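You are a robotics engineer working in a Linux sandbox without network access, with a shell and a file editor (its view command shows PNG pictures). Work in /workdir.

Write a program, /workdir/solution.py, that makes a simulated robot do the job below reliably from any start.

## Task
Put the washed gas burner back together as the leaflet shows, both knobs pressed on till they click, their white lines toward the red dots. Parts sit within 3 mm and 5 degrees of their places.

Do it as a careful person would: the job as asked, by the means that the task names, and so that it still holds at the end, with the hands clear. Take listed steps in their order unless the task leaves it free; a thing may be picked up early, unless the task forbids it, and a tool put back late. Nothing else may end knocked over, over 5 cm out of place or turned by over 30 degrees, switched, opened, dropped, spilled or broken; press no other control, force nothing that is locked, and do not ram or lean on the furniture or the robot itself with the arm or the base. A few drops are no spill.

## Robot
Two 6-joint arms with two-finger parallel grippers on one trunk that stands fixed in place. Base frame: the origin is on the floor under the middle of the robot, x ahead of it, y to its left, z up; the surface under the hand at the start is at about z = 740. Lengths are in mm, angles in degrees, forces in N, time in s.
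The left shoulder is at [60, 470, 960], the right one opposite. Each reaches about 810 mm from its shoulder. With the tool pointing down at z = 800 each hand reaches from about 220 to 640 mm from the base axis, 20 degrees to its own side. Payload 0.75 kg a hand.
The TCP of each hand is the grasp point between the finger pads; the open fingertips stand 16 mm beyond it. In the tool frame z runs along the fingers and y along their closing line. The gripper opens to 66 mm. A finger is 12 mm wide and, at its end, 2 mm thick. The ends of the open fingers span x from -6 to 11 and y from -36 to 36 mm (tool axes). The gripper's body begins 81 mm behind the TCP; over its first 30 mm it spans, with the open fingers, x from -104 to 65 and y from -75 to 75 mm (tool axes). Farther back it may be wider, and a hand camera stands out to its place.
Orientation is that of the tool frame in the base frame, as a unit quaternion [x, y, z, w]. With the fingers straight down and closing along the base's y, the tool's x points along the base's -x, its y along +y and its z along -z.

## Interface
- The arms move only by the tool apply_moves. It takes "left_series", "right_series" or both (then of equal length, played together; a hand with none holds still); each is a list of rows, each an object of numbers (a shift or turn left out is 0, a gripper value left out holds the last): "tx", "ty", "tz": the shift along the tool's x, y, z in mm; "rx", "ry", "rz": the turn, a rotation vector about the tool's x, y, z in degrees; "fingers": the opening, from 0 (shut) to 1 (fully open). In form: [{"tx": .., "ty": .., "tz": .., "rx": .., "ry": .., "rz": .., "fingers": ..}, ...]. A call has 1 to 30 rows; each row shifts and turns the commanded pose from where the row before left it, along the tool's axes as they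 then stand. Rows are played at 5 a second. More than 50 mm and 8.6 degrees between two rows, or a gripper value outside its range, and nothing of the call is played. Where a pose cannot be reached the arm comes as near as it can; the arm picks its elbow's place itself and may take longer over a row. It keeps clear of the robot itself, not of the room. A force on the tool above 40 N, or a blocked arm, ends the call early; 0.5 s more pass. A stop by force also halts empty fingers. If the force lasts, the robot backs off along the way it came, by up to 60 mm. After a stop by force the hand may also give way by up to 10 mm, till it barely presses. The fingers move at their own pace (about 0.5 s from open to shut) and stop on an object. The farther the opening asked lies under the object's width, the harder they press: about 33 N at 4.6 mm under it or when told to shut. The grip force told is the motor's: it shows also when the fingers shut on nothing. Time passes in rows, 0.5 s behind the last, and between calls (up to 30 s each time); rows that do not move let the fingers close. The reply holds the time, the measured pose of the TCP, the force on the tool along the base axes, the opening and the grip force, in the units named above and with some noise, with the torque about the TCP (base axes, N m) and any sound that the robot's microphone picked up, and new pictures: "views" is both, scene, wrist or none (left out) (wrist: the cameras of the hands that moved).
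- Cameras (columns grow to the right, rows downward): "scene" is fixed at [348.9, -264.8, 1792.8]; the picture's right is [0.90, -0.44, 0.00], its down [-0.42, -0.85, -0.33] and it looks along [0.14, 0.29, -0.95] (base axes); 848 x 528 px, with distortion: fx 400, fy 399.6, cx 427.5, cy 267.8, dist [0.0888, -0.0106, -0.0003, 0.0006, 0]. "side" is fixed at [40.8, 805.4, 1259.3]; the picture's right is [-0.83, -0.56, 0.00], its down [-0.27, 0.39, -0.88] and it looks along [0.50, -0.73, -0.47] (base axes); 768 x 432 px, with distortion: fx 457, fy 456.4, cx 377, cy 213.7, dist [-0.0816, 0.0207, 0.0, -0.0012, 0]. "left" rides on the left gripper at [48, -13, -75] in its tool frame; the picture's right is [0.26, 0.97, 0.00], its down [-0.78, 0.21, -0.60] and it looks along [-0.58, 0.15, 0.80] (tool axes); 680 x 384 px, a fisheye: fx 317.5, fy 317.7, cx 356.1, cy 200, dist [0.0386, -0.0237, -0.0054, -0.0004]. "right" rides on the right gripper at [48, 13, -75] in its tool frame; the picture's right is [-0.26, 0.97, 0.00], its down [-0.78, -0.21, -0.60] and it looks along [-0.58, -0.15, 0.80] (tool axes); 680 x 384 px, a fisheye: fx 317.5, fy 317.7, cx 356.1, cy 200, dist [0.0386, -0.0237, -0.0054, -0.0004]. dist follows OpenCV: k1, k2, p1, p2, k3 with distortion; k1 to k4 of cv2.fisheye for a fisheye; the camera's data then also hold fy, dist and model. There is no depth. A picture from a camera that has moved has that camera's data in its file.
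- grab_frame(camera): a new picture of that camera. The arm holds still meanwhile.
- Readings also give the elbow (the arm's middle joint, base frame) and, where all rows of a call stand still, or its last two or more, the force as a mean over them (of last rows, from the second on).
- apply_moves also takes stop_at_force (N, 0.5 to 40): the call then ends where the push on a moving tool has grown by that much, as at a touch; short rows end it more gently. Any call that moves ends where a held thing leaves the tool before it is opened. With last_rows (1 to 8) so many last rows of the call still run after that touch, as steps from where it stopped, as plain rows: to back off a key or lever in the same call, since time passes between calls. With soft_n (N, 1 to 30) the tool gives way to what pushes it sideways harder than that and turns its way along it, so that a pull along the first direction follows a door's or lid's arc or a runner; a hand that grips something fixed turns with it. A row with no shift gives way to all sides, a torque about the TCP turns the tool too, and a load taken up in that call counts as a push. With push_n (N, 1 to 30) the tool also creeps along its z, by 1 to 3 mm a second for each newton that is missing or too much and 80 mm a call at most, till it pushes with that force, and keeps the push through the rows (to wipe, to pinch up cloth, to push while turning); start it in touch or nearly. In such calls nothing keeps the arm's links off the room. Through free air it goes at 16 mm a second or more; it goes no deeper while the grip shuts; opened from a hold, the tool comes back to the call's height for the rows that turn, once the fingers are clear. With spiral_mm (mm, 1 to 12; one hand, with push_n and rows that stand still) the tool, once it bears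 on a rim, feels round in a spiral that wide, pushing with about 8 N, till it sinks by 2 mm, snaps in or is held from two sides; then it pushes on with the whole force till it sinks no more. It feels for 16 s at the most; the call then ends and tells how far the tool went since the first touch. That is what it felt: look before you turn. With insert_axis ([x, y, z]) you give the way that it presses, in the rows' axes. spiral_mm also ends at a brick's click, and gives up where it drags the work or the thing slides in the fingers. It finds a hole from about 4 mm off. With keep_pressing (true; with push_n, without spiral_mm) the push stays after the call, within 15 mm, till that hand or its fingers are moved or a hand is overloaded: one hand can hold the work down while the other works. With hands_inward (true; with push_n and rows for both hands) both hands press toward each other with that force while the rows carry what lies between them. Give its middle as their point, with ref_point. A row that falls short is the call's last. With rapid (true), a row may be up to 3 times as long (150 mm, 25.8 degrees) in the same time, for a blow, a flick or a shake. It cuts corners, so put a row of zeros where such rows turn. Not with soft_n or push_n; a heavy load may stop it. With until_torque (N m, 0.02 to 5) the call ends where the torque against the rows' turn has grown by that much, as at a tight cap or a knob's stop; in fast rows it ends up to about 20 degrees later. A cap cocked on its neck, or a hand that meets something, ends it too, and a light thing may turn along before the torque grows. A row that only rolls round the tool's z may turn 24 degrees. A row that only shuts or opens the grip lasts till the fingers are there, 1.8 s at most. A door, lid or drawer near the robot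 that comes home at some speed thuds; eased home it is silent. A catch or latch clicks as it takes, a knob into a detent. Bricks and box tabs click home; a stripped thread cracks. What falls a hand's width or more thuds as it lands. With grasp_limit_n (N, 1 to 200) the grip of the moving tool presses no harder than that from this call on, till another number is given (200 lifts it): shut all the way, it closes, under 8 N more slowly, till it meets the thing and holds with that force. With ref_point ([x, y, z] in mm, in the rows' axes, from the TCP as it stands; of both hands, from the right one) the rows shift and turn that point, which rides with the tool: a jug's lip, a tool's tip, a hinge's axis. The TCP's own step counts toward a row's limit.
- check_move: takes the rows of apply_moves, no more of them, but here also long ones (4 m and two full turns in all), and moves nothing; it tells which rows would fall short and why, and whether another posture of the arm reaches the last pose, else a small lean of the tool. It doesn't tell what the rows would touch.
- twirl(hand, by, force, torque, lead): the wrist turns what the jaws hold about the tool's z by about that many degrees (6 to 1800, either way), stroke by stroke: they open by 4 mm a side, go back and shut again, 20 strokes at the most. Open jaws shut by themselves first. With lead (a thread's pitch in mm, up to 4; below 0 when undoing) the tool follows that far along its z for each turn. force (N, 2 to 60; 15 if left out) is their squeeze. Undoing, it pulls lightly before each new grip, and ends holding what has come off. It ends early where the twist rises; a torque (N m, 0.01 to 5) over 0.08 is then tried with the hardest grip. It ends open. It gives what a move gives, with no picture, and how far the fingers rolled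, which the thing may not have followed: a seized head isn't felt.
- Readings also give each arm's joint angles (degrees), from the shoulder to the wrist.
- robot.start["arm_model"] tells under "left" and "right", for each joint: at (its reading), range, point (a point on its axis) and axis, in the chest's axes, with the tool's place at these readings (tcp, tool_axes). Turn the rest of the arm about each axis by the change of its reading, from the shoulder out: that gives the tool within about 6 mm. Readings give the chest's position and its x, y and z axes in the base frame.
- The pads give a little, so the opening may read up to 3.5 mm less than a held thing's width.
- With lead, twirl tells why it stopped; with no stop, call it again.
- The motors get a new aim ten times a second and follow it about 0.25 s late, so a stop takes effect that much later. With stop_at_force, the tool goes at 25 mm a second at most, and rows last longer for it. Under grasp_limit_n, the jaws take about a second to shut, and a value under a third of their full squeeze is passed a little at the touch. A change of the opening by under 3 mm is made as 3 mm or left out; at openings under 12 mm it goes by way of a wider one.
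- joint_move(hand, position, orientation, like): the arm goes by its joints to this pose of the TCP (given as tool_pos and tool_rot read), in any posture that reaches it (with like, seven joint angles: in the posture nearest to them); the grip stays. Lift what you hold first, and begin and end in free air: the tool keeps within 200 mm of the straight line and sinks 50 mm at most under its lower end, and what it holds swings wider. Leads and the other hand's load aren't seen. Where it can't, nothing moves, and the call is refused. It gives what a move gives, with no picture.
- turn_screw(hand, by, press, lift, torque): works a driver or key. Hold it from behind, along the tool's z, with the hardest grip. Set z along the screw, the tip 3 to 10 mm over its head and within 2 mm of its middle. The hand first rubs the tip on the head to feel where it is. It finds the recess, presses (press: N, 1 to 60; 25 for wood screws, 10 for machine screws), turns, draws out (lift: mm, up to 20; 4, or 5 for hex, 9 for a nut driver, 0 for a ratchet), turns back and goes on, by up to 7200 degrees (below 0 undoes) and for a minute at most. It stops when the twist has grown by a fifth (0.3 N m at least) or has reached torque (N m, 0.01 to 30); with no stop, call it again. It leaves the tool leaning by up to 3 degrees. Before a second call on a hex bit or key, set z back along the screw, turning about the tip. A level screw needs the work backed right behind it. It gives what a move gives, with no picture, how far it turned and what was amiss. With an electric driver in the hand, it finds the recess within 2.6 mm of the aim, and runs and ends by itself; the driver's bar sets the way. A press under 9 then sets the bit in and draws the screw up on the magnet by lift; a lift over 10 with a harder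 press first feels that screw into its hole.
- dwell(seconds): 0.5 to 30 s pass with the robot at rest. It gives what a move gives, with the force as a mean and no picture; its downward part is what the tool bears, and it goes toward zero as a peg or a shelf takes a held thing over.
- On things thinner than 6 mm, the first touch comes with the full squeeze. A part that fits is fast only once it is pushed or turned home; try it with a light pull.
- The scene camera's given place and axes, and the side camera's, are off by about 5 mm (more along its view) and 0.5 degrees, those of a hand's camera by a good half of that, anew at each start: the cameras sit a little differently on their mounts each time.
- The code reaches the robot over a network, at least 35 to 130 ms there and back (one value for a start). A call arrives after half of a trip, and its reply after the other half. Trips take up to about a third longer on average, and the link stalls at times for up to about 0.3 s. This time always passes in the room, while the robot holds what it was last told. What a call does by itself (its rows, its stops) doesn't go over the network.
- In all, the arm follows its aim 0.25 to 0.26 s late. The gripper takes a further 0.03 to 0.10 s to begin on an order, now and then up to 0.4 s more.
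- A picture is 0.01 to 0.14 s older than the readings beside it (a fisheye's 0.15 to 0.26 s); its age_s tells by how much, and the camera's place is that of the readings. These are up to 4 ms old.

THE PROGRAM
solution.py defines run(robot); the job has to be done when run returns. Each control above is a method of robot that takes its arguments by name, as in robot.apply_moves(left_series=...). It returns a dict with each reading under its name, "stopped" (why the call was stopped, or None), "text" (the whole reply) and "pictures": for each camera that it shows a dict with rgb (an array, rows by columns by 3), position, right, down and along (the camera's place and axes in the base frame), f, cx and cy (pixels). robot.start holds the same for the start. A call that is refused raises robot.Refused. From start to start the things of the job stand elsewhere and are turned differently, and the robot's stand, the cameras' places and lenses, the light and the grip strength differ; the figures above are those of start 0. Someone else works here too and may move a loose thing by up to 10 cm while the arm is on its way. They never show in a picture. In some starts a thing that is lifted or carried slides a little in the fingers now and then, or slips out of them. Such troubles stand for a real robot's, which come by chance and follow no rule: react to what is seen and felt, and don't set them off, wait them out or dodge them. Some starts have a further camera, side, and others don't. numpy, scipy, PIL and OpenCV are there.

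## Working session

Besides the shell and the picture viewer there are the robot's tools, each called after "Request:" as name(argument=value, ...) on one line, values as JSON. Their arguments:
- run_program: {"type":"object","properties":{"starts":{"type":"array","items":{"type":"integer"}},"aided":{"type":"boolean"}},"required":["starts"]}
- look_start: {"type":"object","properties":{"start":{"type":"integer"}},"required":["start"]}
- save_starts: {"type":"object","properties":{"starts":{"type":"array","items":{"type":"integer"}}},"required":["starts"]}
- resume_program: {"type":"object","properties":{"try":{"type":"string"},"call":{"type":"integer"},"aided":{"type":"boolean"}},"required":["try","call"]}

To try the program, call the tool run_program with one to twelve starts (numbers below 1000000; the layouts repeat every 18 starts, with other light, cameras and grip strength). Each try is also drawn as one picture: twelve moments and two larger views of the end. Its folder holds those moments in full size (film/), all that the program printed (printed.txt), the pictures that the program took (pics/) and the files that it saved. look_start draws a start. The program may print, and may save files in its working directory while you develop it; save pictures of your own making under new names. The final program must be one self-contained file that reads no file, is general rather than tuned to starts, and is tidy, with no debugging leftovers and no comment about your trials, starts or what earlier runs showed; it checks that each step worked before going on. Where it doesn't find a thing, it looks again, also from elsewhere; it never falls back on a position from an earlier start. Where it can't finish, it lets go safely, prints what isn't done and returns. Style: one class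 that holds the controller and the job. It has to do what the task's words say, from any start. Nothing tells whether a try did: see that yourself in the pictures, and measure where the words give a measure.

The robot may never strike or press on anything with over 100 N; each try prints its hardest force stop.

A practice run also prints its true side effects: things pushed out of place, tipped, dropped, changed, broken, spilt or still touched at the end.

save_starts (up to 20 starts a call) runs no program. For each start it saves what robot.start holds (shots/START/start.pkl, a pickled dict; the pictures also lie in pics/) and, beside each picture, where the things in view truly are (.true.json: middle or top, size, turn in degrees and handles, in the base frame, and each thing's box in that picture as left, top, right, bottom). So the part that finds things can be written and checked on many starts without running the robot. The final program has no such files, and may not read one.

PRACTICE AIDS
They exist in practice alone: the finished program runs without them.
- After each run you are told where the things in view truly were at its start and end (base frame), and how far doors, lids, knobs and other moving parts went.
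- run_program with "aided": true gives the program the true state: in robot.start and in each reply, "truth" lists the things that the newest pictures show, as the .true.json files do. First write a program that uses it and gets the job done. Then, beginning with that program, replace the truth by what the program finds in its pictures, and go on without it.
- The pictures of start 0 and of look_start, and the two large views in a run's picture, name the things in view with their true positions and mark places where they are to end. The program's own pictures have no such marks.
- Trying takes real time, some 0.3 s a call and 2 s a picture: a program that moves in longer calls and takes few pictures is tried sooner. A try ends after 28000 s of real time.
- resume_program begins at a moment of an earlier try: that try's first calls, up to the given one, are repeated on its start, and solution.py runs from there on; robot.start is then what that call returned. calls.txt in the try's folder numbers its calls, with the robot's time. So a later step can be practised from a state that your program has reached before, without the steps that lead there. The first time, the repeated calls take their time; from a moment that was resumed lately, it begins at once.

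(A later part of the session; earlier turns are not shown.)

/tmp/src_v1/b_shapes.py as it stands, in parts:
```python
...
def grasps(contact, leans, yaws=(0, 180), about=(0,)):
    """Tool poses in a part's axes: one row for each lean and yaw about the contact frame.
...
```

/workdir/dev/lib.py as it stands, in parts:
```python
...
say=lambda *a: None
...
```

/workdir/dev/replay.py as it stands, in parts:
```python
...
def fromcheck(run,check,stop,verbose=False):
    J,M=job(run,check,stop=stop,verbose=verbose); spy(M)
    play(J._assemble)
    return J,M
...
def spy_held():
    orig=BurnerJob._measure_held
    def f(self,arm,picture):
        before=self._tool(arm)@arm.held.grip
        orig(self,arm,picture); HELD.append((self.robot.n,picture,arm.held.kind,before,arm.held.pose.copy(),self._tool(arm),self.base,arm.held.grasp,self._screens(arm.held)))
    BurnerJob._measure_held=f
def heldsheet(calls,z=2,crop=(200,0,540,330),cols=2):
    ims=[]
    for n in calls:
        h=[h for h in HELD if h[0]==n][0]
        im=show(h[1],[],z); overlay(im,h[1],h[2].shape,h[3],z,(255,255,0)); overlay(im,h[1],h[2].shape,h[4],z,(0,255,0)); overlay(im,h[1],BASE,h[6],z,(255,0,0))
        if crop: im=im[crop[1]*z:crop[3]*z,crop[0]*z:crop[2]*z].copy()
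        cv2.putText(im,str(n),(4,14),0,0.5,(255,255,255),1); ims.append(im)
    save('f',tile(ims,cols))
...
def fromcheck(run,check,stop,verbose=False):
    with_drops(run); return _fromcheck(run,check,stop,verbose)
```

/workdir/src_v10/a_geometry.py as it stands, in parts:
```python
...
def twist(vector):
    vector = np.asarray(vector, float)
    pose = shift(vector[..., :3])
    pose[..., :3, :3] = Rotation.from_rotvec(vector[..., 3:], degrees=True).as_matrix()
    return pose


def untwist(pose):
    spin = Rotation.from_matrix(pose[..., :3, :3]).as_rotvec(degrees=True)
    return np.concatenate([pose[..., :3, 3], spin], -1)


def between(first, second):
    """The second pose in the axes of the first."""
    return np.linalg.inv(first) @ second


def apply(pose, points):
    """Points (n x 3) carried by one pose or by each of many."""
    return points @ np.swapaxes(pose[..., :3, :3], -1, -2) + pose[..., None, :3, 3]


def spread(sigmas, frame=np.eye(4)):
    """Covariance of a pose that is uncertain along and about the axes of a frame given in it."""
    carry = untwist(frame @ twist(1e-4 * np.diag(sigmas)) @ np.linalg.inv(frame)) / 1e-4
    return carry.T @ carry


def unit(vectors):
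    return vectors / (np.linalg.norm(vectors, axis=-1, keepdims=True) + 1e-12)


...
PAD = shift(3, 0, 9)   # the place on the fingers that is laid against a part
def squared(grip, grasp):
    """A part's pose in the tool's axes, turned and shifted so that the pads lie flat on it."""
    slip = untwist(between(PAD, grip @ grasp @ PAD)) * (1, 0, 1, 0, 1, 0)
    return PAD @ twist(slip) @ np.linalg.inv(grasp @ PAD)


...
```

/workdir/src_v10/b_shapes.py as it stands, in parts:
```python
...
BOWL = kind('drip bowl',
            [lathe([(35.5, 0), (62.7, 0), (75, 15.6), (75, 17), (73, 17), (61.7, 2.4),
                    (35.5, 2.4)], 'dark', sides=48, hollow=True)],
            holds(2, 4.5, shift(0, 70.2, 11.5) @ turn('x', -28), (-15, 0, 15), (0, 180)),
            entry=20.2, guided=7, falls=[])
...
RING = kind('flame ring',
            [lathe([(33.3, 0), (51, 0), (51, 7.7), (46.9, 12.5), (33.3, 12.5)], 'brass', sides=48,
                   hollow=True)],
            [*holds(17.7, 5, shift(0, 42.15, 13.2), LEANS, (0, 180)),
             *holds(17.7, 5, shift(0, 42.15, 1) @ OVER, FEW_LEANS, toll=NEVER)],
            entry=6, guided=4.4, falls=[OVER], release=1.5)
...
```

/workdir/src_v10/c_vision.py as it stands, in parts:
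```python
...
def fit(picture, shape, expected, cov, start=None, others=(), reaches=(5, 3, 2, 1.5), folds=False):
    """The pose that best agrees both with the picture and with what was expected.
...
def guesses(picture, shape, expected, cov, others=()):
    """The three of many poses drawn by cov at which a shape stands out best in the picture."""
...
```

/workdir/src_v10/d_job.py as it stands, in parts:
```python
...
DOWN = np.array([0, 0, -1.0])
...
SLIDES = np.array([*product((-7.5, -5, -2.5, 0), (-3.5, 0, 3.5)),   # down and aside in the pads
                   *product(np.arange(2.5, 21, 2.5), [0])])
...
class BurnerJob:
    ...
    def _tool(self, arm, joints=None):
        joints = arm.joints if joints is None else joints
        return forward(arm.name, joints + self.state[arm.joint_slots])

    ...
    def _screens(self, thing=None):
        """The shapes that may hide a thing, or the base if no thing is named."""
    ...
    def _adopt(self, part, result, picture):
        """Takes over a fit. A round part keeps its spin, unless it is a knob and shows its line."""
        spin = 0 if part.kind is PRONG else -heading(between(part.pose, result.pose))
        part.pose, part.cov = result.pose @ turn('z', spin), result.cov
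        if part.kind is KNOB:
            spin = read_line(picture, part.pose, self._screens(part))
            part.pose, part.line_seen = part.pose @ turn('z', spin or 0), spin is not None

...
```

View /workdir/v/f.png

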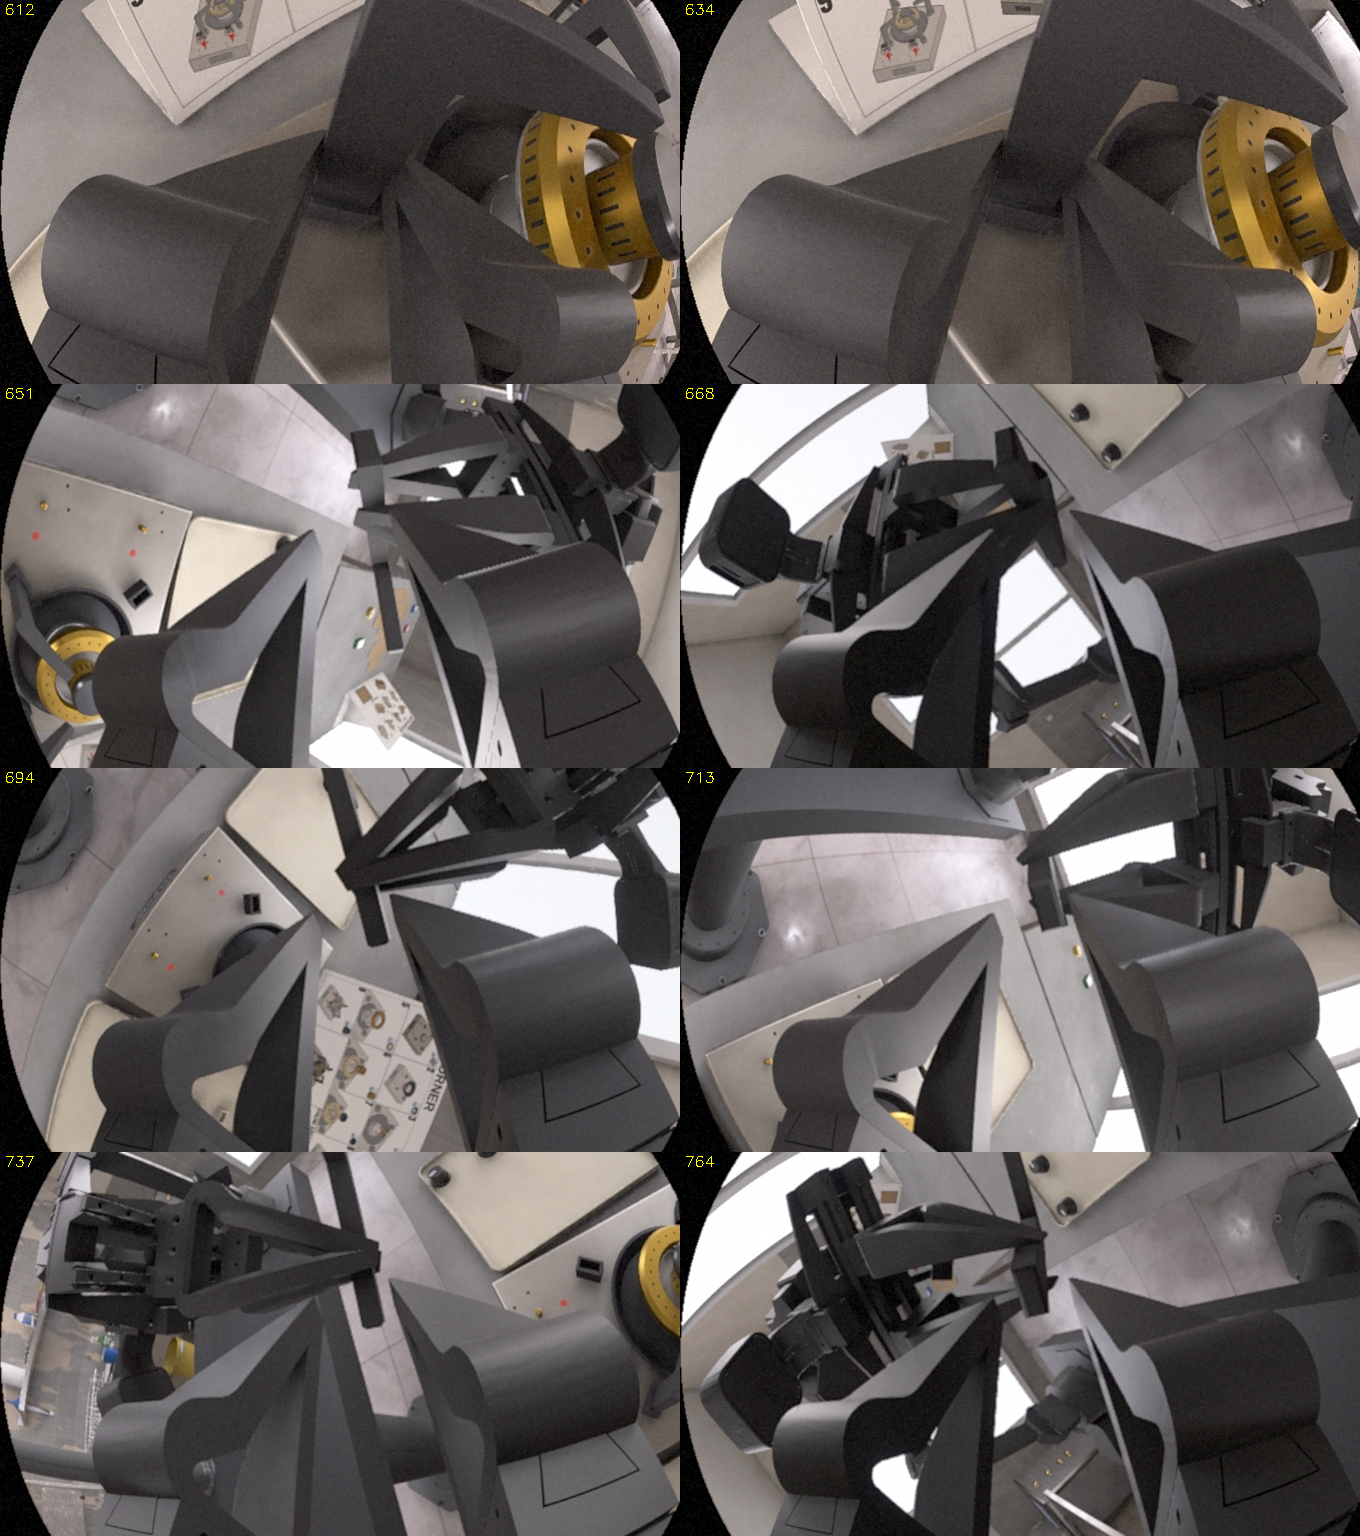

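```bash
cd /workdir; dev/x <<'E'
spy_held()
J,M=fromcheck('022_start200',8,650)
heldsheet([586,596,612,614,625,634,643,647],z=1,crop=None,cols=2)
for h in HELD:
    if h[0]>580: print(h[0], untwist(between(h[2].grasps.reshape(-1,4,4)[h[7]]@PAD, between(h[4],h[5])@PAD)), apply(between(h[4],h[5])@PAD,np.zeros((1,3))))
E
cat src/c_vision.py
```

```text
ended: Done('end of log')
586 [-0.36 -0.25 -0.43 -0.23  0.71  0.32] [[ 0.25  0.56 32.94]]
588 [-1.47 -0.32 -0.02 -0.23 -0.84  0.51] [[ 0.32  0.83 31.79]]
596 [-1.49 -0.35  0.44 -0.07 -1.11  0.36] [[ 0.35  0.47 31.52]]
612 [-5.56 -0.26  4.    0.32 -1.4   0.24] [[ 0.26 -0.2  26.16]]
614 [-7.58 -0.18  4.45  0.23  1.96  0.17] [[ 0.18  0.55 24.23]]
625 [-8.73 -0.32  5.05  0.06  2.93 -0.19] [[ 0.32  0.7  22.94]]
632 [-10.18  -0.33   5.75   0.2    7.26   0.12] [[ 0.33  0.93 21.34]]
634 [-16.89  -0.19  11.66   0.14   6.31  -0.05] [[ 0.19 -0.22 12.48]]
643 [-19.    -0.14  11.82   0.15   8.65   0.06] [[ 0.14  0.83 10.64]]
647 [-19.4   -0.08  11.89   0.16   9.9    0.03] [[ 0.08  0.99 10.27]]
# ----------------------------------------------------------------------------------------- vision

BLUR = 0.4         # pixels by which all edges of a thing may seem to lie too far in or out
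ROUGHNESS = 0.25   # mm by which a shape may differ from its thing; nearby, that is many pixels


def camera_pose(shot):
    pose = shift(shot['position'])
    left, _, right = np.linalg.svd(np.array([shot['right'], shot['down'], shot['along']]).T)
    pose[:3, :3] = left @ right
    return pose


def develop(shot, pose):
    """A picture ready for measuring, with its colours balanced and the camera's pose."""
    rgb = shot['rgb'].astype(np.float32)
    plain = rgb[(rgb.min(2) > 25) & (rgb.max(2) < 245)][::7]
    rgb /= np.median(plain / plain.mean(1, keepdims=True), 0)
    rgb = cv2.GaussianBlur(rgb, (0, 0), 0.6)
    free = np.zeros(rgb.shape[:2], np.uint8)
    free[4:-4, 4:-4] = 1
    fisheye = shot.get('model') == 'fisheye'
    if fisheye:
        rows, columns = np.indices(free.shape)
        free[np.hypot(columns - shot['cx'], rows - shot['cy']) > shot['f']] = 0
    return Record(rgb=rgb, tones=tones(rgb), free=free, pose=pose, fisheye=fisheye,
                  focal=np.array([shot['f'], shot.get('fy', shot['f'])]),
                  centre=np.array([shot['cx'], shot['cy']]),
                  bend=[float(k) for k in shot.get('dist', np.zeros(5))])


def tones(rgb):
    """For each look, a measure that is high on things of that look."""
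    red, green, blue = np.moveaxis(rgb, -1, 0)
    total = np.maximum(red + green + blue, 0) + 45
    brass = 3 * (0.6 * red + 0.4 * green - blue) / total
    dark = -np.log(total + 30) - np.minimum(brass, 0.35)
    steel = -3 * np.minimum(brass, 0.4)
    return dict(dark=dark, white=-dark, brass=brass, steel=steel, cream=-0.7 * steel - 0.7 * dark,
                red=4 * (red - green) / total)


def project(picture, points):
    """The pixels of points that are given in the camera's axes."""
    x, y, z = np.moveaxis(points, -1, 0)
    k = picture.bend
    if picture.fisheye:
        radius = np.sqrt(x * x + y * y) + 1e-9
        angle = np.arctan2(radius, z)
        s = angle * angle
        scale = angle * (1 + s * (k[0] + s * (k[1] + s * (k[2] + s * k[3])))) / radius
        u, v = x * scale, y * scale
    else:
        z = np.maximum(z, 1)
        x, y = x / z, y / z
        s = np.minimum(x * x + y * y, 2.5)
        scale = 1 + s * (k[0] + s * (k[1] + s * k[4]))
        u = x * scale + 2 * k[2] * x * y + k[3] * (s + 2 * x * x)
        v = y * scale + 2 * k[3] * x * y + k[2] * (s + 2 * y * y)
    return np.stack([u, v], -1) * picture.focal + picture.centre


def pixel(image, uv):
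    column, row = np.moveaxis((uv + 0.5).astype(np.int32), -1, 0)
    return image[np.clip(row, 0, image.shape[0] - 1), np.clip(column, 0, image.shape[1] - 1)]


def mask_fingers(picture, mount, opening):
    """Takes what the fingers cover out of a hand's picture."""
    covered = np.zeros_like(picture.free)
    levels = np.union1d(FINGER[:, 0], np.arange(-70, 16, 14))
    sections = np.array([np.interp(levels, FINGER[:, 0], column) for column in FINGER.T]).T
    for side, k, part in product((1, -1), range(len(levels) - 1), range(4)):
        corners = [(x, side * (opening / 2 + y0 + (y1 - y0) * share / 4), z)
                   for z, x0, x1, y0, y1 in sections[k:k + 2]
                   for x, share in product((x0, x1), (part, part + 1))]
        uv = project(picture, apply(np.linalg.inv(mount), np.array(corners)))
        cv2.fillConvexPoly(covered, cv2.convexHull(np.round(uv).astype(np.int32)), 1)
    picture.free[cv2.dilate(covered, np.ones((7, 7), np.uint8)) > 0] = 0


def without(picture, points):
    """A copy of a picture with that taken out which these closely set points cover."""
    local, free = apply(np.linalg.inv(picture.pose), points), picture.free.copy()
    local = local[local[:, 2] > 20]
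    radii = 3.5 * picture.focal[0] / np.linalg.norm(local, axis=1) + 1.5
    for (u, v), radius in zip(project(picture, local), radii):
        cv2.circle(free, (round(u), round(v)), int(radius), 0, -1)
    return Record(**{**vars(picture), 'free': free})


def hides(mesh, eye, points, slack=0.0):
    """Which of the points the mesh hides from the eye."""
    corners, rays = mesh.points - eye, points - eye
    middle = corners.mean(0)
    radius = np.linalg.norm(corners - middle, axis=1).max()
    near = np.linalg.norm(np.cross(unit(rays), middle), axis=1) < radius
    if near.any():
        depth = np.sum(mesh.normals * corners[mesh.quads[:, 0]], 1)
        quads, rays = corners[mesh.quads[depth < 0]], rays[near]
        walls = np.cross(quads, np.roll(quads, -1, 1))
        hit = rays @ mesh.normals[depth < 0].T < depth[depth < 0] - slack
        for k in range(4):
            hit &= rays @ walls[:, k].T <= 0
        near[near] = hit.any(1)
    return near


def outline(picture, shape, pose, spacing=3.0, others=(), folds=False):
    """Points on the outline of a shape at a pose, with the way outward at each of them.

    The others are pairs of a shape and its pose. Points that they hide are left out, and so are
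    those that have something of the same look behind them. From close by, a dark thing's gloss
    also shows its folds, the sharp edges within its outline.
    """
    eye, step = between(pose, picture.pose)[:3, 3], spacing / picture.focal[0]
    found = []
    for index, mesh in enumerate(shape):
        if mesh.look:
            front = np.sum(mesh.normals * (eye - mesh.points[mesh.quads[:, 0]]), 1) > 0
            fronts = front[mesh.edges[:, 2:]].sum(1)
            shown = (fronts == 1) | (fronts == 2) & mesh.sharp & (folds and mesh.look == 'dark')
            edges, looks = mesh.edges[shown], np.where(fronts[shown] == 1, mesh.look, 'fold')
            a, b = mesh.points[np.where(front[edges[:, 2:3]], edges[:, :2], edges[:, 1::-1]).T]
            lengths = np.linalg.norm(unit(a - eye) - unit(b - eye), axis=1)
            ends = np.cumsum(lengths)
            along = np.arange(step / 2, lengths.sum(), step)
            k = np.minimum(np.searchsorted(ends, along), len(ends) - 1)
            points = b[k] + (a - b)[k] * ((ends[k] - along) / lengths[k])[:, None]
            outward = unit(np.cross((b - a)[k], eye - points))
            found.append((points, outward, np.full(len(k), index), looks[k]))
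    points, outward, meshes, looks = map(np.concatenate, zip(*found))
    grain = (np.linalg.norm(points - eye, axis=1) * (looks != 'fold'))[:, None] / picture.focal[0]
    keep = np.ones(len(points), bool)
    for things, at, margins in [(shape, pose, (1.2,)), *((*other, (1.2, 5)) for other in others)]:
        into = between(at, pose)
        own_eye = apply(into, eye[None])[0]
        for mesh, margin in product(things, margins):
            alike = (looks == mesh.look)[:, None]
            if margin < 2 or alike.any():
                rays = apply(into, points + outward * grain * margin) - own_eye
                keep &= ~hides(mesh, own_eye, own_eye + rays * np.where(alike, 3, 1), 0.3)
    return subset(Record(points=points, outward=outward, meshes=meshes, looks=looks), keep)


def subset(samples, keep):
    return Record(**{name: values[keep] for name, values in vars(samples).items()})


def contrast(picture, samples, poses, probe):
    """How each outline point stands out at each of many poses, from -1 to 1; NaN where unseen."""
    views = between(picture.pose, poses)
    inner, outer = (project(picture, apply(views, samples.points + way * samples.outward))
                    for way in (-probe, probe))
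    result = np.zeros(inner.shape[:2], np.float32)
    for look in set(samples.looks):
        own, tone = samples.looks == look, picture.tones[look]
        result[:, own] = pixel(tone, inner[:, own]) - pixel(tone, outer[:, own])
    seen = pixel(picture.free, inner) & pixel(picture.free, outer)
    return np.where(seen, np.clip(result / 0.35, -1, 1), np.nan)


def agreement(contrasts):
    """The mean contrast of an outline, lowered where much of it is unseen."""
    seen = np.isfinite(contrasts).sum(1)
    return np.nansum(contrasts, 1) / (0.7 * seen + 0.3 * contrasts.shape[1] + 1e-9)


def nearest_edges(picture, uv, normals, looks, reach):
    """How far along each normal the best edge lies, in pixels, its slope, and how it suits the look."""
    offsets = np.arange(-reach - 3, reach + 3.01, 0.25)
    lines = (uv[:, None] + normals[:, None] * offsets[:, None]).astype(np.float32)
    across = (normals[:, None, ::-1] * (0.8, -0.8)).astype(np.float32)
    rgb = sum(cv2.remap(picture.rgb, lines + k * across, None, cv2.INTER_CUBIC)
              for k in (-1, 0, 1)) / 3
    tone, offsets = tones(rgb), offsets[10:-10]

    def at(values, k):
        return values[:, 10 + k:values.shape[1] - 10 + k]

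    def drop(look):
        return at(tone[look], -5) - at(tone[look], 5)

    slope = np.linalg.norm(at(rgb, -3) - at(rgb, 3), axis=2)
    slope /= 0.577 * rgb.sum(2).mean(1, keepdims=True) + 25
    behind, inside = at(tone['brass'], 7), np.maximum(at(tone['brass'], -5), at(tone['brass'], -10))
    gates = dict(dark=0.25 + 0.75 * ramp(drop('dark'), -0.03, 0.08),
                 brass=ramp(behind, 0.65, 0.35) * (0.3 + 0.7 * ramp(inside - behind, 0, 0.2)),
                 red=ramp(drop('red'), 0, 0.16), white=ramp(drop('white'), 0, 0.2),
                 cream=0.1 + 0.9 * ramp(drop('cream') + drop('white'), -0.05, 0.15),
                 steel=0.5 + 0.5 * ramp(drop('steel'), -0.06, 0.18), fold=0.6)
    gate = sum(values * (looks == look)[:, None] for look, values in gates.items())
    merit = np.sqrt(np.minimum(slope, 0.35)) * gate * np.exp(-0.5 * (offsets / reach) ** 2)
    merit = merit[:, 1:-1] * (slope[:, 1:-1] >= slope[:, :-2]) * (slope[:, 1:-1] > slope[:, 2:])
    i, j = np.arange(len(uv)), merit.argmax(1) + 1
    before, peak, after = slope[i, j - 1], slope[i, j], slope[i, j + 1]
    fine = np.clip(0.5 * (before - after) / (before - 2 * peak + after - 1e-9), -1, 1)
    return offsets[j] + 0.25 * fine, peak * (merit.max(1) > 0), gate[i, j]


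def flow(picture, pose, points):
    """The pixels of a thing's points, and how they move with each component of a twist."""
    poses = between(picture.pose, pose) @ twist(1e-2 * np.vstack([np.zeros(6), np.eye(6)]))
    uv = project(picture, apply(poses, points))
    return uv[0], np.moveaxis(uv[1:] - uv[0], 0, -1) / 1e-2


def fit(picture, shape, expected, cov, start=None, others=(), reaches=(5, 3, 2, 1.5), folds=False):
    """The pose that best agrees both with the picture and with what was expected.

    Blur may swell or shrink the whole outline, so that counts for nothing. The quality is the
    share of the visible outline that lies on an edge.
    """
    pose, prior = expected if start is None else start, np.linalg.inv(cov)
    for reach in reaches:
        samples = outline(picture, shape, pose, 3, others, folds)
        uv, motion = flow(picture, pose, samples.points)
        keep = pixel(picture.free, uv) > 0
        if keep.sum() < 8:
            return Record(pose=expected, cov=cov, quality=0.0, support=0.0, count=0)
        samples, uv, motion = subset(samples, keep), uv[keep], motion[keep]
        sight = samples.points - between(pose, picture.pose)[:3, 3]
        tangents = unit((motion[..., :3] @ np.cross(sight, samples.outward)[..., None])[..., 0])
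        normals = tangents[:, ::-1] * (1, -1)
        rates = (normals[:, None] @ motion)[:, 0]
        way = np.sign(np.sum(rates[:, :3] * samples.outward, 1))[:, None]
        coarse = np.hypot(1, ROUGHNESS * picture.focal[0] / np.linalg.norm(sight, axis=1))[:, None]
        normals, rates = normals * way * coarse, rates * way / coarse
        offsets, slopes, suits = nearest_edges(picture, uv, normals, samples.looks, reach)
        misses, away, strength = offsets, untwist(between(expected, pose)), slopes * suits
        for _ in range(6):
            weights = ramp(strength, 0.03, 0.15) / (1 + (misses / (0.3 * reach)) ** 2) ** 2
            swell = weights / (weights.sum() + BLUR ** -2)
            weighted = (rates - swell @ rates) * weights[:, None]
            info = weighted.T @ rates
            step = np.linalg.solve(info + prior, weighted.T @ offsets - prior @ away)
            misses = offsets - rates @ step
            misses -= swell @ misses
        pose = pose @ twist(step)
    good = (np.abs(misses) < 1) & (strength > 0.05)
    return Record(pose=pose, cov=np.linalg.inv(info + prior), quality=good.mean(), count=len(good),
                  support=np.mean((np.abs(misses) < 1) & (slopes > 0.05)),
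                  uv=uv + normals * (rates @ step)[:, None], good=good,  #D
                  info=info, pull=rates.T @ (weights * misses))


def match_marks(picture, shape, expected, cov, start, others=()):
    """Moves a pose so that each separate mark of the shape lands on its match nearby."""
    pose, prior = start, np.linalg.inv(cov)
    for span in (14, 7):
        samples = outline(picture, shape, pose, 2, others)
        uv, motion = flow(picture, pose, samples.points)
        normals = 1.5 * unit((motion[..., :3] @ samples.outward[..., None])[..., 0])
        moves = np.array(list(product(range(-span, span + 1), repeat=2)))
        marks = []
        for mesh in set(samples.meshes):
            own = (samples.meshes == mesh) & (pixel(picture.free, uv) > 0)
            if own.sum() >= 8 and np.linalg.norm(normals[own].mean(0)) < 0.5:
                tone, moved = picture.tones[shape[mesh].look], uv[own] + moves[:, None]
                steps = pixel(tone, moved - normals[own]) - pixel(tone, moved + normals[own])
                merit = np.clip(steps, -0.3, 0.3).mean(1)
                if merit.max() > 0.08:
                    marks.append(np.r_[samples.points[own].mean(0), moves[merit.argmax()]])
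        if len(marks) < 2:
            break
        centres, moves = np.hsplit(np.array(marks), [3])
        seen = flow(picture, pose, centres)[0] + moves
        for scale in (10, 8, 6, 4, 3, 2, 2):
            uv, motion = flow(picture, pose, centres)
            rates = motion.reshape(-1, 6)
            weights = np.repeat(1 / (1 + np.sum((seen - uv) ** 2, 1) / scale ** 2), 2)
            pull = rates.T @ (weights * (seen - uv).ravel()) - prior @ untwist(between(expected, pose))
            pose = pose @ twist(np.linalg.solve(rates.T @ (rates * weights[:, None]) + prior, pull))
    return pose


def scan(picture, shape, stances, centre, extent, step, count=4):
    """The best places for a shape within a rectangle, as pairs of agreement and pose.

    A stance is the shape's pose at x = y = 0, which gives its height and how it is turned.
    """
    axes = (np.arange(c - e, c + e + 1, step) for c, e in zip(centre, extent))
    spots = np.stack(np.meshgrid(*axes, [stances[0][2, 3]]), -1).reshape(-1, 3)
    uv = project(picture, apply(np.linalg.inv(picture.pose), spots))
    spots = spots[np.all((uv > -30) & (uv < np.array(picture.free.shape[::-1]) + 30), 1)]
    cells = np.round(unit(spots - picture.pose[:3, 3]) / 0.2) @ (1, 100, 0)
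    size = np.ptp(np.vstack([mesh.points for mesh in shape]), axis=0).max()
    found = []
    for cell, stance in product(np.unique(cells), stances):
        poses = shift(spots[cells == cell] * (1, 1, 0)) @ stance
        middle = shift(*spots[cells == cell].mean(0)[:2], 0) @ stance
        grain = np.linalg.norm((middle - picture.pose)[:3, 3]) / picture.focal[0]
        samples = outline(picture, shape, middle, max(1.5, size / grain / 80))
        probe = max(0.8 * step, 1.2 * grain)
        for used, kept in ((11, max(40, len(poses) // 12)), (90, 12)):
            some = subset(samples, np.s_[::len(samples.points) // used + 1])
            merit = agreement(contrast(picture, some, poses, probe))
            best = np.argsort(-merit)[:kept]
            poses = poses[best]
        found += zip(merit[best], poses)
    places = []
    for merit, pose in sorted(found, key=lambda place: -place[0])[:400]:
        if all(np.linalg.norm((pose - other)[:2, 3]) > 0.4 * size for _, other in places):
            places.append((merit, pose))
    return places[:count]


def guesses(picture, shape, expected, cov, others=()):
    """The three of many poses drawn by cov at which a shape stands out best in the picture."""
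    random = np.random.default_rng(0)
    draws = random.multivariate_normal(np.zeros(6), cov, 3000)
    samples = outline(picture, shape, expected, 2, others)
    samples = subset(samples, np.s_[::len(samples.points) // 150 + 1])
    size = np.ptp(shape[0].points, axis=0).max()
    for share, kept in ((0.35, 60), (0.15, 60), (0, 3)):
        contrasts = contrast(picture, samples, expected @ twist(draws), 0.5 + share * size / 8)
        draws = draws[np.argsort(-agreement(contrasts))[:kept]]
        if share:
            scatter = random.multivariate_normal(np.zeros(6), cov, 25 * kept)
            draws = np.repeat(draws, 25, 0) + share * scatter
    return expected @ twist(draws)


def hunt(picture, shape, expected, cov, others=()):
    """Like fit, for a thing that may be far off."""
    results = [fit(picture, shape, expected, cov, start, others)
               for start in [expected, *guesses(picture, shape, expected, cov, others)]]
    return max(results, key=lambda result: result.quality * result.count ** 0.25)


def read_line(picture, pose, others):
    """By how much a knob is turned from a pose, going by its white line; None if none shows."""
    poses = pose @ turn('z', np.arange(0, 360, 2))
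    merits = agreement(contrast(picture, outline(picture, KNOB_LINE, pose, 1), poses, 1))
    if merits.max() < 0.5:
        return None
    cov = spread([1, 1, 0.1, 0.1, 0.1, 10])
    line = fit(picture, KNOB_LINE, poses[merits.argmax()], cov, None, others, (3, 2, 1.5))
    return heading(between(pose, line.pose)) if line.quality > 0.5 else None
```

View /workdir/v/f.png

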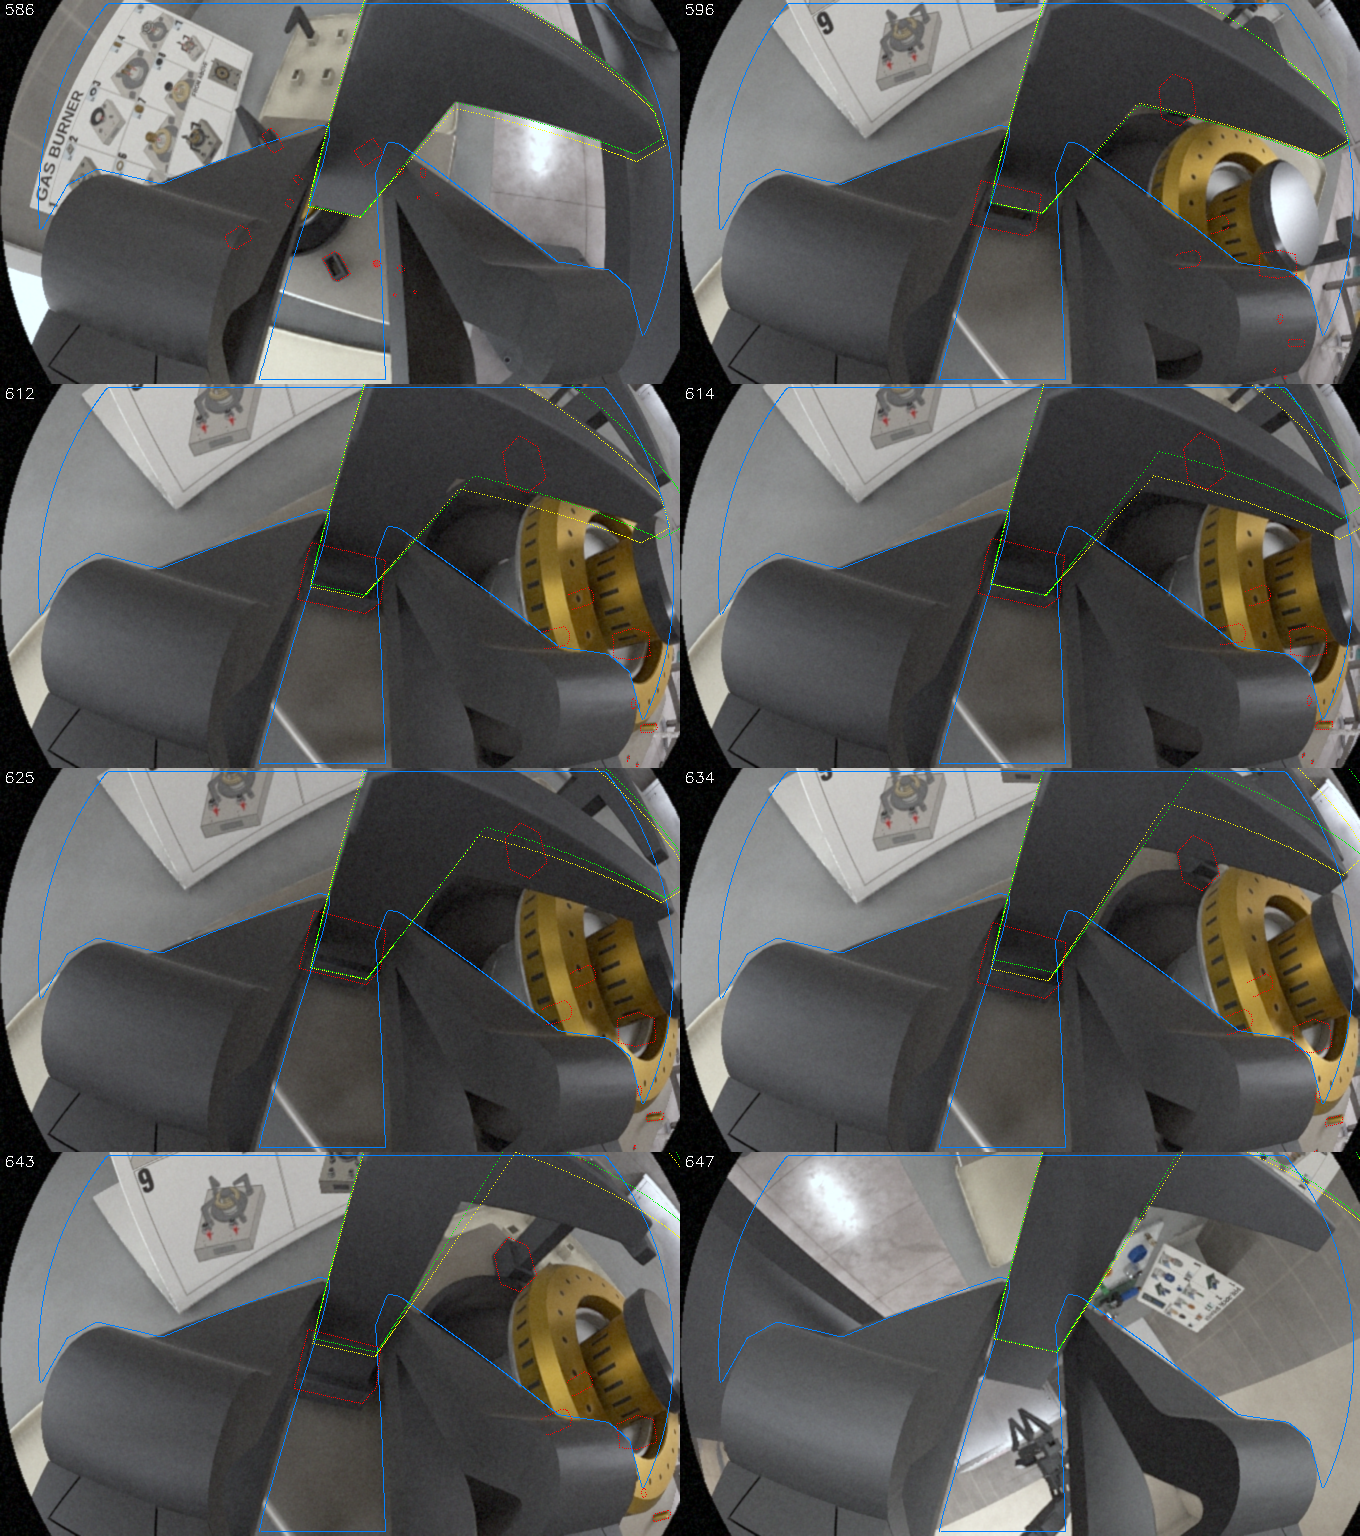

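```bash
cd /workdir/dev; cat collect.py; echo -----; cat held.py; echo -----; cat t_held.py; echo ----; cat hv.py; ls -la data variants* 2>/dev/null
```

```text
"""collect.py RUN : replays a run and stores the job's state before each held measurement / plan / placed measurement"""
from replay import *
import io
def freeze(d):
    class P(pickle.Pickler):
        def persistent_id(s, o):
            for n, k in KINDS.items():
                if o is k: return n
    f = io.BytesIO(); P(f).dump(d); return f.getvalue()
def state(J):
    d={k:v for k,v in vars(J).items() if k!='robot'}; d['pass_tables']={}; d['views']=[]
    return freeze(d)
run=sys.argv[1]; OUT=[]
with_drops(run)
oh=BurnerJob._measure_held
def mh(self,arm,picture):
    s=state(self); oh(self,arm,picture)
    OUT.append(dict(what='held',n=self.robot.n,state=s,arm=arm.index,kind=arm.held.kind.name,pic_pose=picture.pose,after=arm.held.grip.copy(),cov=arm.held.cov))
BurnerJob._measure_held=mh
ol=BurnerJob._locate
def loc(self,part):
    fell=part.dropped
    s=state(self) if fell else None; n0=self.robot.n
    try: ol(self,part)
    finally:
        if fell: OUT.append(dict(what='fell',n0=n0,n=self.robot.n,before=s,state=state(self),kind=part.kind.name,index=[p is part for p in self.parts].index(True)))
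BurnerJob._locate=loc
checks=pickle.load(open(rundir(run)+'/check.pkl','rb'))
names=['prepared']+list(range(12)); tables={}
for a,b in zip(names,names[1:]+[12]):
    if a not in checks: break
    J,M=job(run,a,stop=checks[b][0] if b in checks else None,verbose=False); J.pass_tables=tables
    try: J._fit_part(*STEPS[J.done])
    except (Done,Setback) as e: print(run,a,'ended',repr(e),M.n,flush=True)
os.makedirs('/workdir/dev/data',exist_ok=True)
pickle.dump(OUT,open(f'/workdir/dev/data/{run}.pkl','wb')); print(run,len(OUT))
-----
from replay import *
TRUE=dict(knob='gas knob')
def restore(b):
    J=BurnerJob.__new__(BurnerJob); J.__dict__.update(thaw(b))
    for p in J.parts:
        if p.spurned.shape[1]!=p.kind.grasps.size//16: p.spurned=np.zeros((2,p.kind.grasps.size//16))
    return J
def true_state(run,L):
    ch=pickle.load(open(rundir(run)+'/check.pkl','rb')); J=restore(list(ch.values())[-1][1])
    B,_=true_things(L[0][2]['truth'])
    if B is None: B=[true_things(r['truth'])[0] for _,_,r in L if r.get('truth') and true_things(r['truth'])[0] is not None][0]
    first,w=J.prior; first=first.copy(); w=w.copy(); first[24:27]=B[:3,3]; w[24,24]=w[25,25]=w[26,26]=10
    first[27]=heading(B); w[27,27]=10
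    J.prior=first,w; J._adjust(); J._adjust()
    return J.state
def build(run):
    L=runlog(run); st=true_state(run,L); out=[]
    for d in pickle.load(open(f'/workdir/dev/data/{run}.pkl','rb')):
        if d['what']!='held': continue
        J=restore(d['state']); arm=J.arms[d['arm']]; r=L[d['n']][2]
        cam=forward(arm.name,arm.joints+st[arm.joint_slots])@arm.mount@twist(st[arm.camera_slots])
        est=cam@np.linalg.inv(J._mount(arm))@d['after']; m=middle(arm.held.kind,est)
        T=[t for t in r['truth'] if t['name']==TRUE.get(d['kind'],d['kind'])]
        t=min(T,key=lambda t:np.linalg.norm(np.array(t['centre'])-m)) if T else None
        if t and np.linalg.norm(np.array(t['centre'])-m)>25: t=None
        out.append(dict(d,run=run,shot=r['pictures'][arm.name],truth=t,world=cam@np.linalg.inv(J._mount(arm))))
    pickle.dump(out,open(f'/workdir/dev/data/{run}.held','wb'))
def load_held(pat='*'):
    return [d for f in sorted(glob.glob(f'/workdir/dev/data/{pat}.held')) for d in pickle.load(open(f,'rb'))]
def setup(d):
    J=restore(d['state']); arm=J.arms[d['arm']]
    shot=thawpics(dict(pictures=dict(a=d['shot'])))['pictures']['a']
    pic=develop(shot,d['pic_pose']); mask_fingers(pic,J._mount(arm),arm.opening); pic.arm,pic.joints=arm,arm.joints
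    return J,arm,pic
def error(d,grip):
    t=d['truth']; k=[k for k in KINDS.values() if k.name==d['kind']][0]
    if not t: return np.full(5,np.nan)
    T=d['world']@grip; e=middle(k,T)-t['centre']
    yaw=np.degrees(np.arctan2(T[1,0],T[0,0]))+(-90 if k is KNOB else 0)
    tl=float(tilt(T)); tt=t['tilt']
    if k is TUBE and abs(180-tt-tl)<abs(tt-tl): tt=180-tt
    return np.r_[e,tl-tt,(yaw-t['yaw']+180)%360-180 if k in KEYED and abs(T[2,0])<.8 else 0]
if __name__=='__main__':
    for f in sorted(glob.glob('/workdir/dev/data/*.pkl')):
        if not os.path.exists(f[:-3]+'held'): build(os.path.basename(f)[:-4]); print(f)
-----
"""t_held.py VARIANT [kinds] : chains _measure_held over the recorded pictures; writes /tmp/held_VARIANT_k.pkl"""
from held import *
import multiprocessing as mp
def chains(run,kinds):
    out=[]; open_={}
    for d in pickle.load(open(run,'rb')):
        if kinds and d['kind'].split()[-1] not in kinds: continue
        J=restore(d['state']); p=J.arms[d['arm']].held; c=open_.get(d['arm'])
        if c and c[-1]['kind']==d['kind'] and np.allclose(c[-1]['after'],p.grip): c.append(d)
        else: open_[d['arm']]=[d]; out.append(open_[d['arm']])
    return out
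def work(a):
    run,kinds,variant=a; res=[]
    for c in chains(run,kinds):
        prev=None
        for k,d in enumerate(c[:5]):
            J,arm,pic=setup(d); p=arm.held; K=p.kind
            rows=[i for i,h in enumerate(K.holds) if np.allclose(h.tool,p.hold.tool,atol=1e-3)]
            if not rows: break
            p.hold=K.holds[rows[0]]; p.grasp=rows[0]*len(K.spins)+p.grasp%len(K.spins)
            if prev: p.grip,p.grasp,p.cov=prev
            p.fresh=prev is None
            before=p.grip; notes=[]; lib.say=lambda *a: notes.append(a)
            if variant=='old': p.grip=d['after']
            else: MEASURE(J,arm,pic)
            prev=p.grip,p.grasp,p.cov
            res.append(dict(run=d['run'],n=d['n'],k=k,kind=d['kind'],arm=d['arm'],grasp=p.grasp,before=before,grip=p.grip,err=error(d,p.grip),err0=error(d,before),notes=notes,near=np.linalg.norm((J._tool(arm)-J.base)[:2,3])<190 and J._tool(arm)[2,3]<960))
    return res
MEASURE=BurnerJob._measure_held
def run(variant,kinds=(),measure=None):
    global MEASURE
    if measure: MEASURE=measure
    cv2.setNumThreads(1)
    with mp.Pool(2) as P: R=sum(P.map(work,[(f,kinds,variant) for f in sorted(glob.glob('/workdir/dev/data/*.held'))],1),[])
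    pickle.dump(R,open(f'/tmp/held_{variant}.pkl','wb')); return R
def offsets():
    R=pickle.load(open('/tmp/held_old.pkl','rb')); off={}
    for key in {(r['run'],r['arm'],r['near']) for r in R}:
        E=np.array([r['err'][:3] for r in R if (r['run'],r['arm'],r['near'])==key]); off[key]=np.nanmedian(E,0)
    return off
def report(R,verbose=True):
    off=offsets()
    for kind in sorted({r['kind'] for r in R}):
        S=[r for r in R if r['kind']==kind and np.isfinite(r['err'][0])]
        E=np.array([r['err']-np.r_[off[r['run'],r['arm'],r['near']],0,0] for r in S]); near=np.array([r['near'] for r in S])
        bad=(np.hypot(E[:,0],E[:,1])>np.where(near,3.2,6))|(np.abs(E[:,2])>np.where(near,3.5,6))|(np.abs(E[:,3])>4)|(np.abs(E[:,4])>3.2)
        print(kind,len(S),'near',near.sum(),'rms near',np.sqrt((E[near]**2).mean(0)),'all',np.sqrt((E**2).mean(0)),'bad',bad.sum(),'near',(bad&near).sum())
        if verbose:
            for r,e in zip(np.array(S)[bad],E[bad]):
                mv=untwist(np.linalg.inv(PAD)@r['grip']@np.linalg.inv(r['before'])@PAD)
                print('   ',r['run'][-3:],r['n'],r['k'],r['grasp'],'N' if r['near'] else ' ',e.round(1),'moved',mv.round(1),[np.round(x,2).tolist() for x in r['notes'][-1][1:4]] if r['notes'] else '')
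if __name__=='__main__':
    report(run(sys.argv[1],sys.argv[2:]))
----
"""hv.py VARIANT run:n ... : before (yellow) / after (green) of held measurements"""
import sys
from held import *
R=pickle.load(open(f'/tmp/held_{sys.argv[1]}.pkl','rb')); ims=[]; cache={}
for a in sys.argv[2:]:
    r,n=a.split(':'); n=int(n)
    x=[x for x in R if x['run'].endswith(r) and x['n']==n][0]
    if x['run'] not in cache: cache={x['run']:load_held(x['run'])}
    d=[d for d in cache[x['run']] if d['n']==n][0]
    J,arm,pic=setup(d); p=arm.held; tool=J._tool(arm)
    im=show(pic,[],2); overlay(im,pic,p.kind.shape,tool@x['before'],2,(255,255,0)); overlay(im,pic,p.kind.shape,tool@x['grip'],2,(0,255,0))
    im=(im[0:700,380:1080] if p.kind is PRONG else im[60:560,460:960]).copy(); im=cv2.resize(im,(660,660)); cv2.putText(im,f'{r}:{n}',(4,14),0,0.5,(255,255,255),1); ims.append(im)
save('f',tile(ims,3))
data:
total 527400
drwxr-xr-x 2 agent agent     4096 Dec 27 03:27 .
drwxr-xr-x 3 agent agent     4096 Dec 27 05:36 ..
-rw-r--r-- 1 agent agent 33852200 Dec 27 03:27 020_start1.held
-rw-r--r-- 1 agent agent 12064327 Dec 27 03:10 020_start1.pkl
-rw-r--r-- 1 agent agent 28084034 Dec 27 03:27 020_start10.held
-rw-r--r-- 1 agent agent  8670883 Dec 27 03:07 020_start10.pkl
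-rw-r--r-- 1 agent agent 28099163 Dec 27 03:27 020_start13.held
-rw-r--r-- 1 agent agent  9099036 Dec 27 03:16 020_start13.pkl
-rw-r--r-- 1 agent agent 33605670 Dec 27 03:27 020_start14.held
-rw-r--r-- 1 agent agent  9512153 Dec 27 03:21 020_start14.pkl
-rw-r--r-- 1 agent agent 30799278 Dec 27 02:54 021_start180.held
-rw-r--r-- 1 agent agent 10062299 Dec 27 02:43 021_start180.pkl
-rw-r--r-- 1 agent agent 23374842 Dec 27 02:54 021_start182.held
-rw-r--r-- 1 agent agent  8153756 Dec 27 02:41 021_start182.pkl
-rw-r--r-- 1 agent agent 28586302 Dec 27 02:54 021_start183.held
-rw-r--r-- 1 agent agent  8536980 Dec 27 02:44 021_start183.pkl
-rw-r--r-- 1 agent agent 49143686 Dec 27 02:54 021_start184.held
-rw-r--r-- 1 agent agent 14426343 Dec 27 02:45 021_start184.pkl
-rw-r--r-- 1 agent agent 50904352 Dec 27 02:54 021_start185.held
-rw-r--r-- 1 agent agent 14774188 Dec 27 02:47 021_start185.pkl
-rw-r--r-- 1 agent agent 30830439 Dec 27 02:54 021_start187.held
-rw-r--r-- 1 agent agent  9317420 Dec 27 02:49 021_start187.pkl
-rw-r--r-- 1 agent agent 26667285 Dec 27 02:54 021_start189.held
-rw-r--r-- 1 agent agent  7876776 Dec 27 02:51 021_start189.pkl
-rw-r--r-- 1 agent agent 22160180 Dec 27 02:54 021_start192.held
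-rw-r--r-- 1 agent agent  6586685 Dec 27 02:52 021_start192.pkl
-rw-r--r-- 1 agent agent 26114196 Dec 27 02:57 021_start197.held
-rw-r--r-- 1 agent agent  8668141 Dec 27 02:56 021_start197.pkl
```

```bash
cd /workdir/dev; df -h /workdir | tail -1; time (for n in 200 202 203 204 205 206 207 208 209; do echo 022_start$n; done | OMP_NUM_THREADS=1 OPENBLAS_NUM_THREADS=1 xargs -P 2 -n 1 timeout 900 python collect.py) > /tmp/collect.log 2>&1; cat /tmp/collect.log; python held.py
```

```text
/dev/vda        252G  8.4G   73G  11% /
Still running in the background as job /tmp/bash_jobs.1000/2e69a761af5e (pid 13177).
```

```bash
cat /tmp/collect.log; ls /workdir/dev/data | grep 022
```

```text
022_start202 60
022_start200 9 ended DeadEnd('no grasp takes the pan prong to its place') 906
022_start200 67
022_start203 53
022_start205 54
022_start204 50
022_start206 56
022_start207 66
022_start208 57
022_start200.pkl
022_start202.pkl
022_start203.pkl
022_start204.pkl
022_start205.pkl
022_start206.pkl
022_start207.pkl
022_start208.pkl
```

```bash
cd /workdir/dev; cat > var.py <<'E'
from t_held import *
from lib import Record
def make(lam=0.45,prior=0.4,gate=0.92,swayx=1,first=True,mode='lik',n0=60):
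    def _measure_held(self, arm, picture):
        part, tool = arm.held, self._tool(arm)
        kind, screens = part.kind, self._screens(part)
        row, column = divmod(part.grasp, len(kind.spins))
        expected = tool @ squared(part.grip, kind.grasps[row, column])
        pad = between(expected, tool @ PAD)
        sway = 3 if kind in (BOWL, RING) or part.hold.risk > 5 else 0.5*swayx
        aside = unit(np.cross(DOWN, tool[:3, 1]))
        ways = np.c_[[np.cross(tool[:3, 1], aside), aside] @ expected[:3, :3], np.zeros((2, 3))]
        steady = spread([1, 0.4, 1, sway, 1.5, sway], pad)
        slid = spread([1.5, 0.4, 1.5, sway, 3, sway], pad) + 16 * np.outer(ways[0], ways[0])
        swung = spread([5, 0.5, 5, 2 * sway, 15, 2 * sway], pad) + 3 * slid
        def attempt(cov, start=None, reaches=(5, 3, 2, 1.5)):
            return fit(picture, kind.shape, expected, cov, start, screens, reaches, folds=True)
        def merit(result):
            away = untwist(between(expected, result.pose))
            surprise = np.sqrt(away @ np.linalg.solve(slid, away) / max(results[0].count, 1))
            if mode=='old': return (result.support - 0.4 * surprise) * (result.count > 0.6 * results[0].count)
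            return (result.support-lam)*result.count/max(results[0].count,1) - prior*surprise
        results = [attempt(steady, None, (2, 1.5)), attempt(steady)]
        if max(result.support for result in results) < gate:
            results += [attempt(slid, start) for start in expected @ twist(SLIDES @ ways)]
            results += [attempt(swung, start) for start in guesses(picture, kind.shape, expected, swung, screens)]
        best = max(results, key=merit)
        lib.say('held', results[0].support, best.support, best.count, results[0].count)
        part.pose, part.cov = tool @ part.grip, steady
        if best.support > 0.45 and best.count > 20:
            self._adopt(part, best, picture)
            part.grip = between(tool, part.pose)
            likeness = (part.grip @ kind.grasps[row])[:, :3, :3].trace(0, 1, 2)
            part.grasp = row * len(kind.spins) + likeness.argmax()
    return _measure_held
E
sleep 120; cat /tmp/collect.log | tail -5; ls data | grep 022 | wc -l
```

```text
022_start205 54
022_start204 50
022_start206 56
022_start207 66
022_start208 57
8
```

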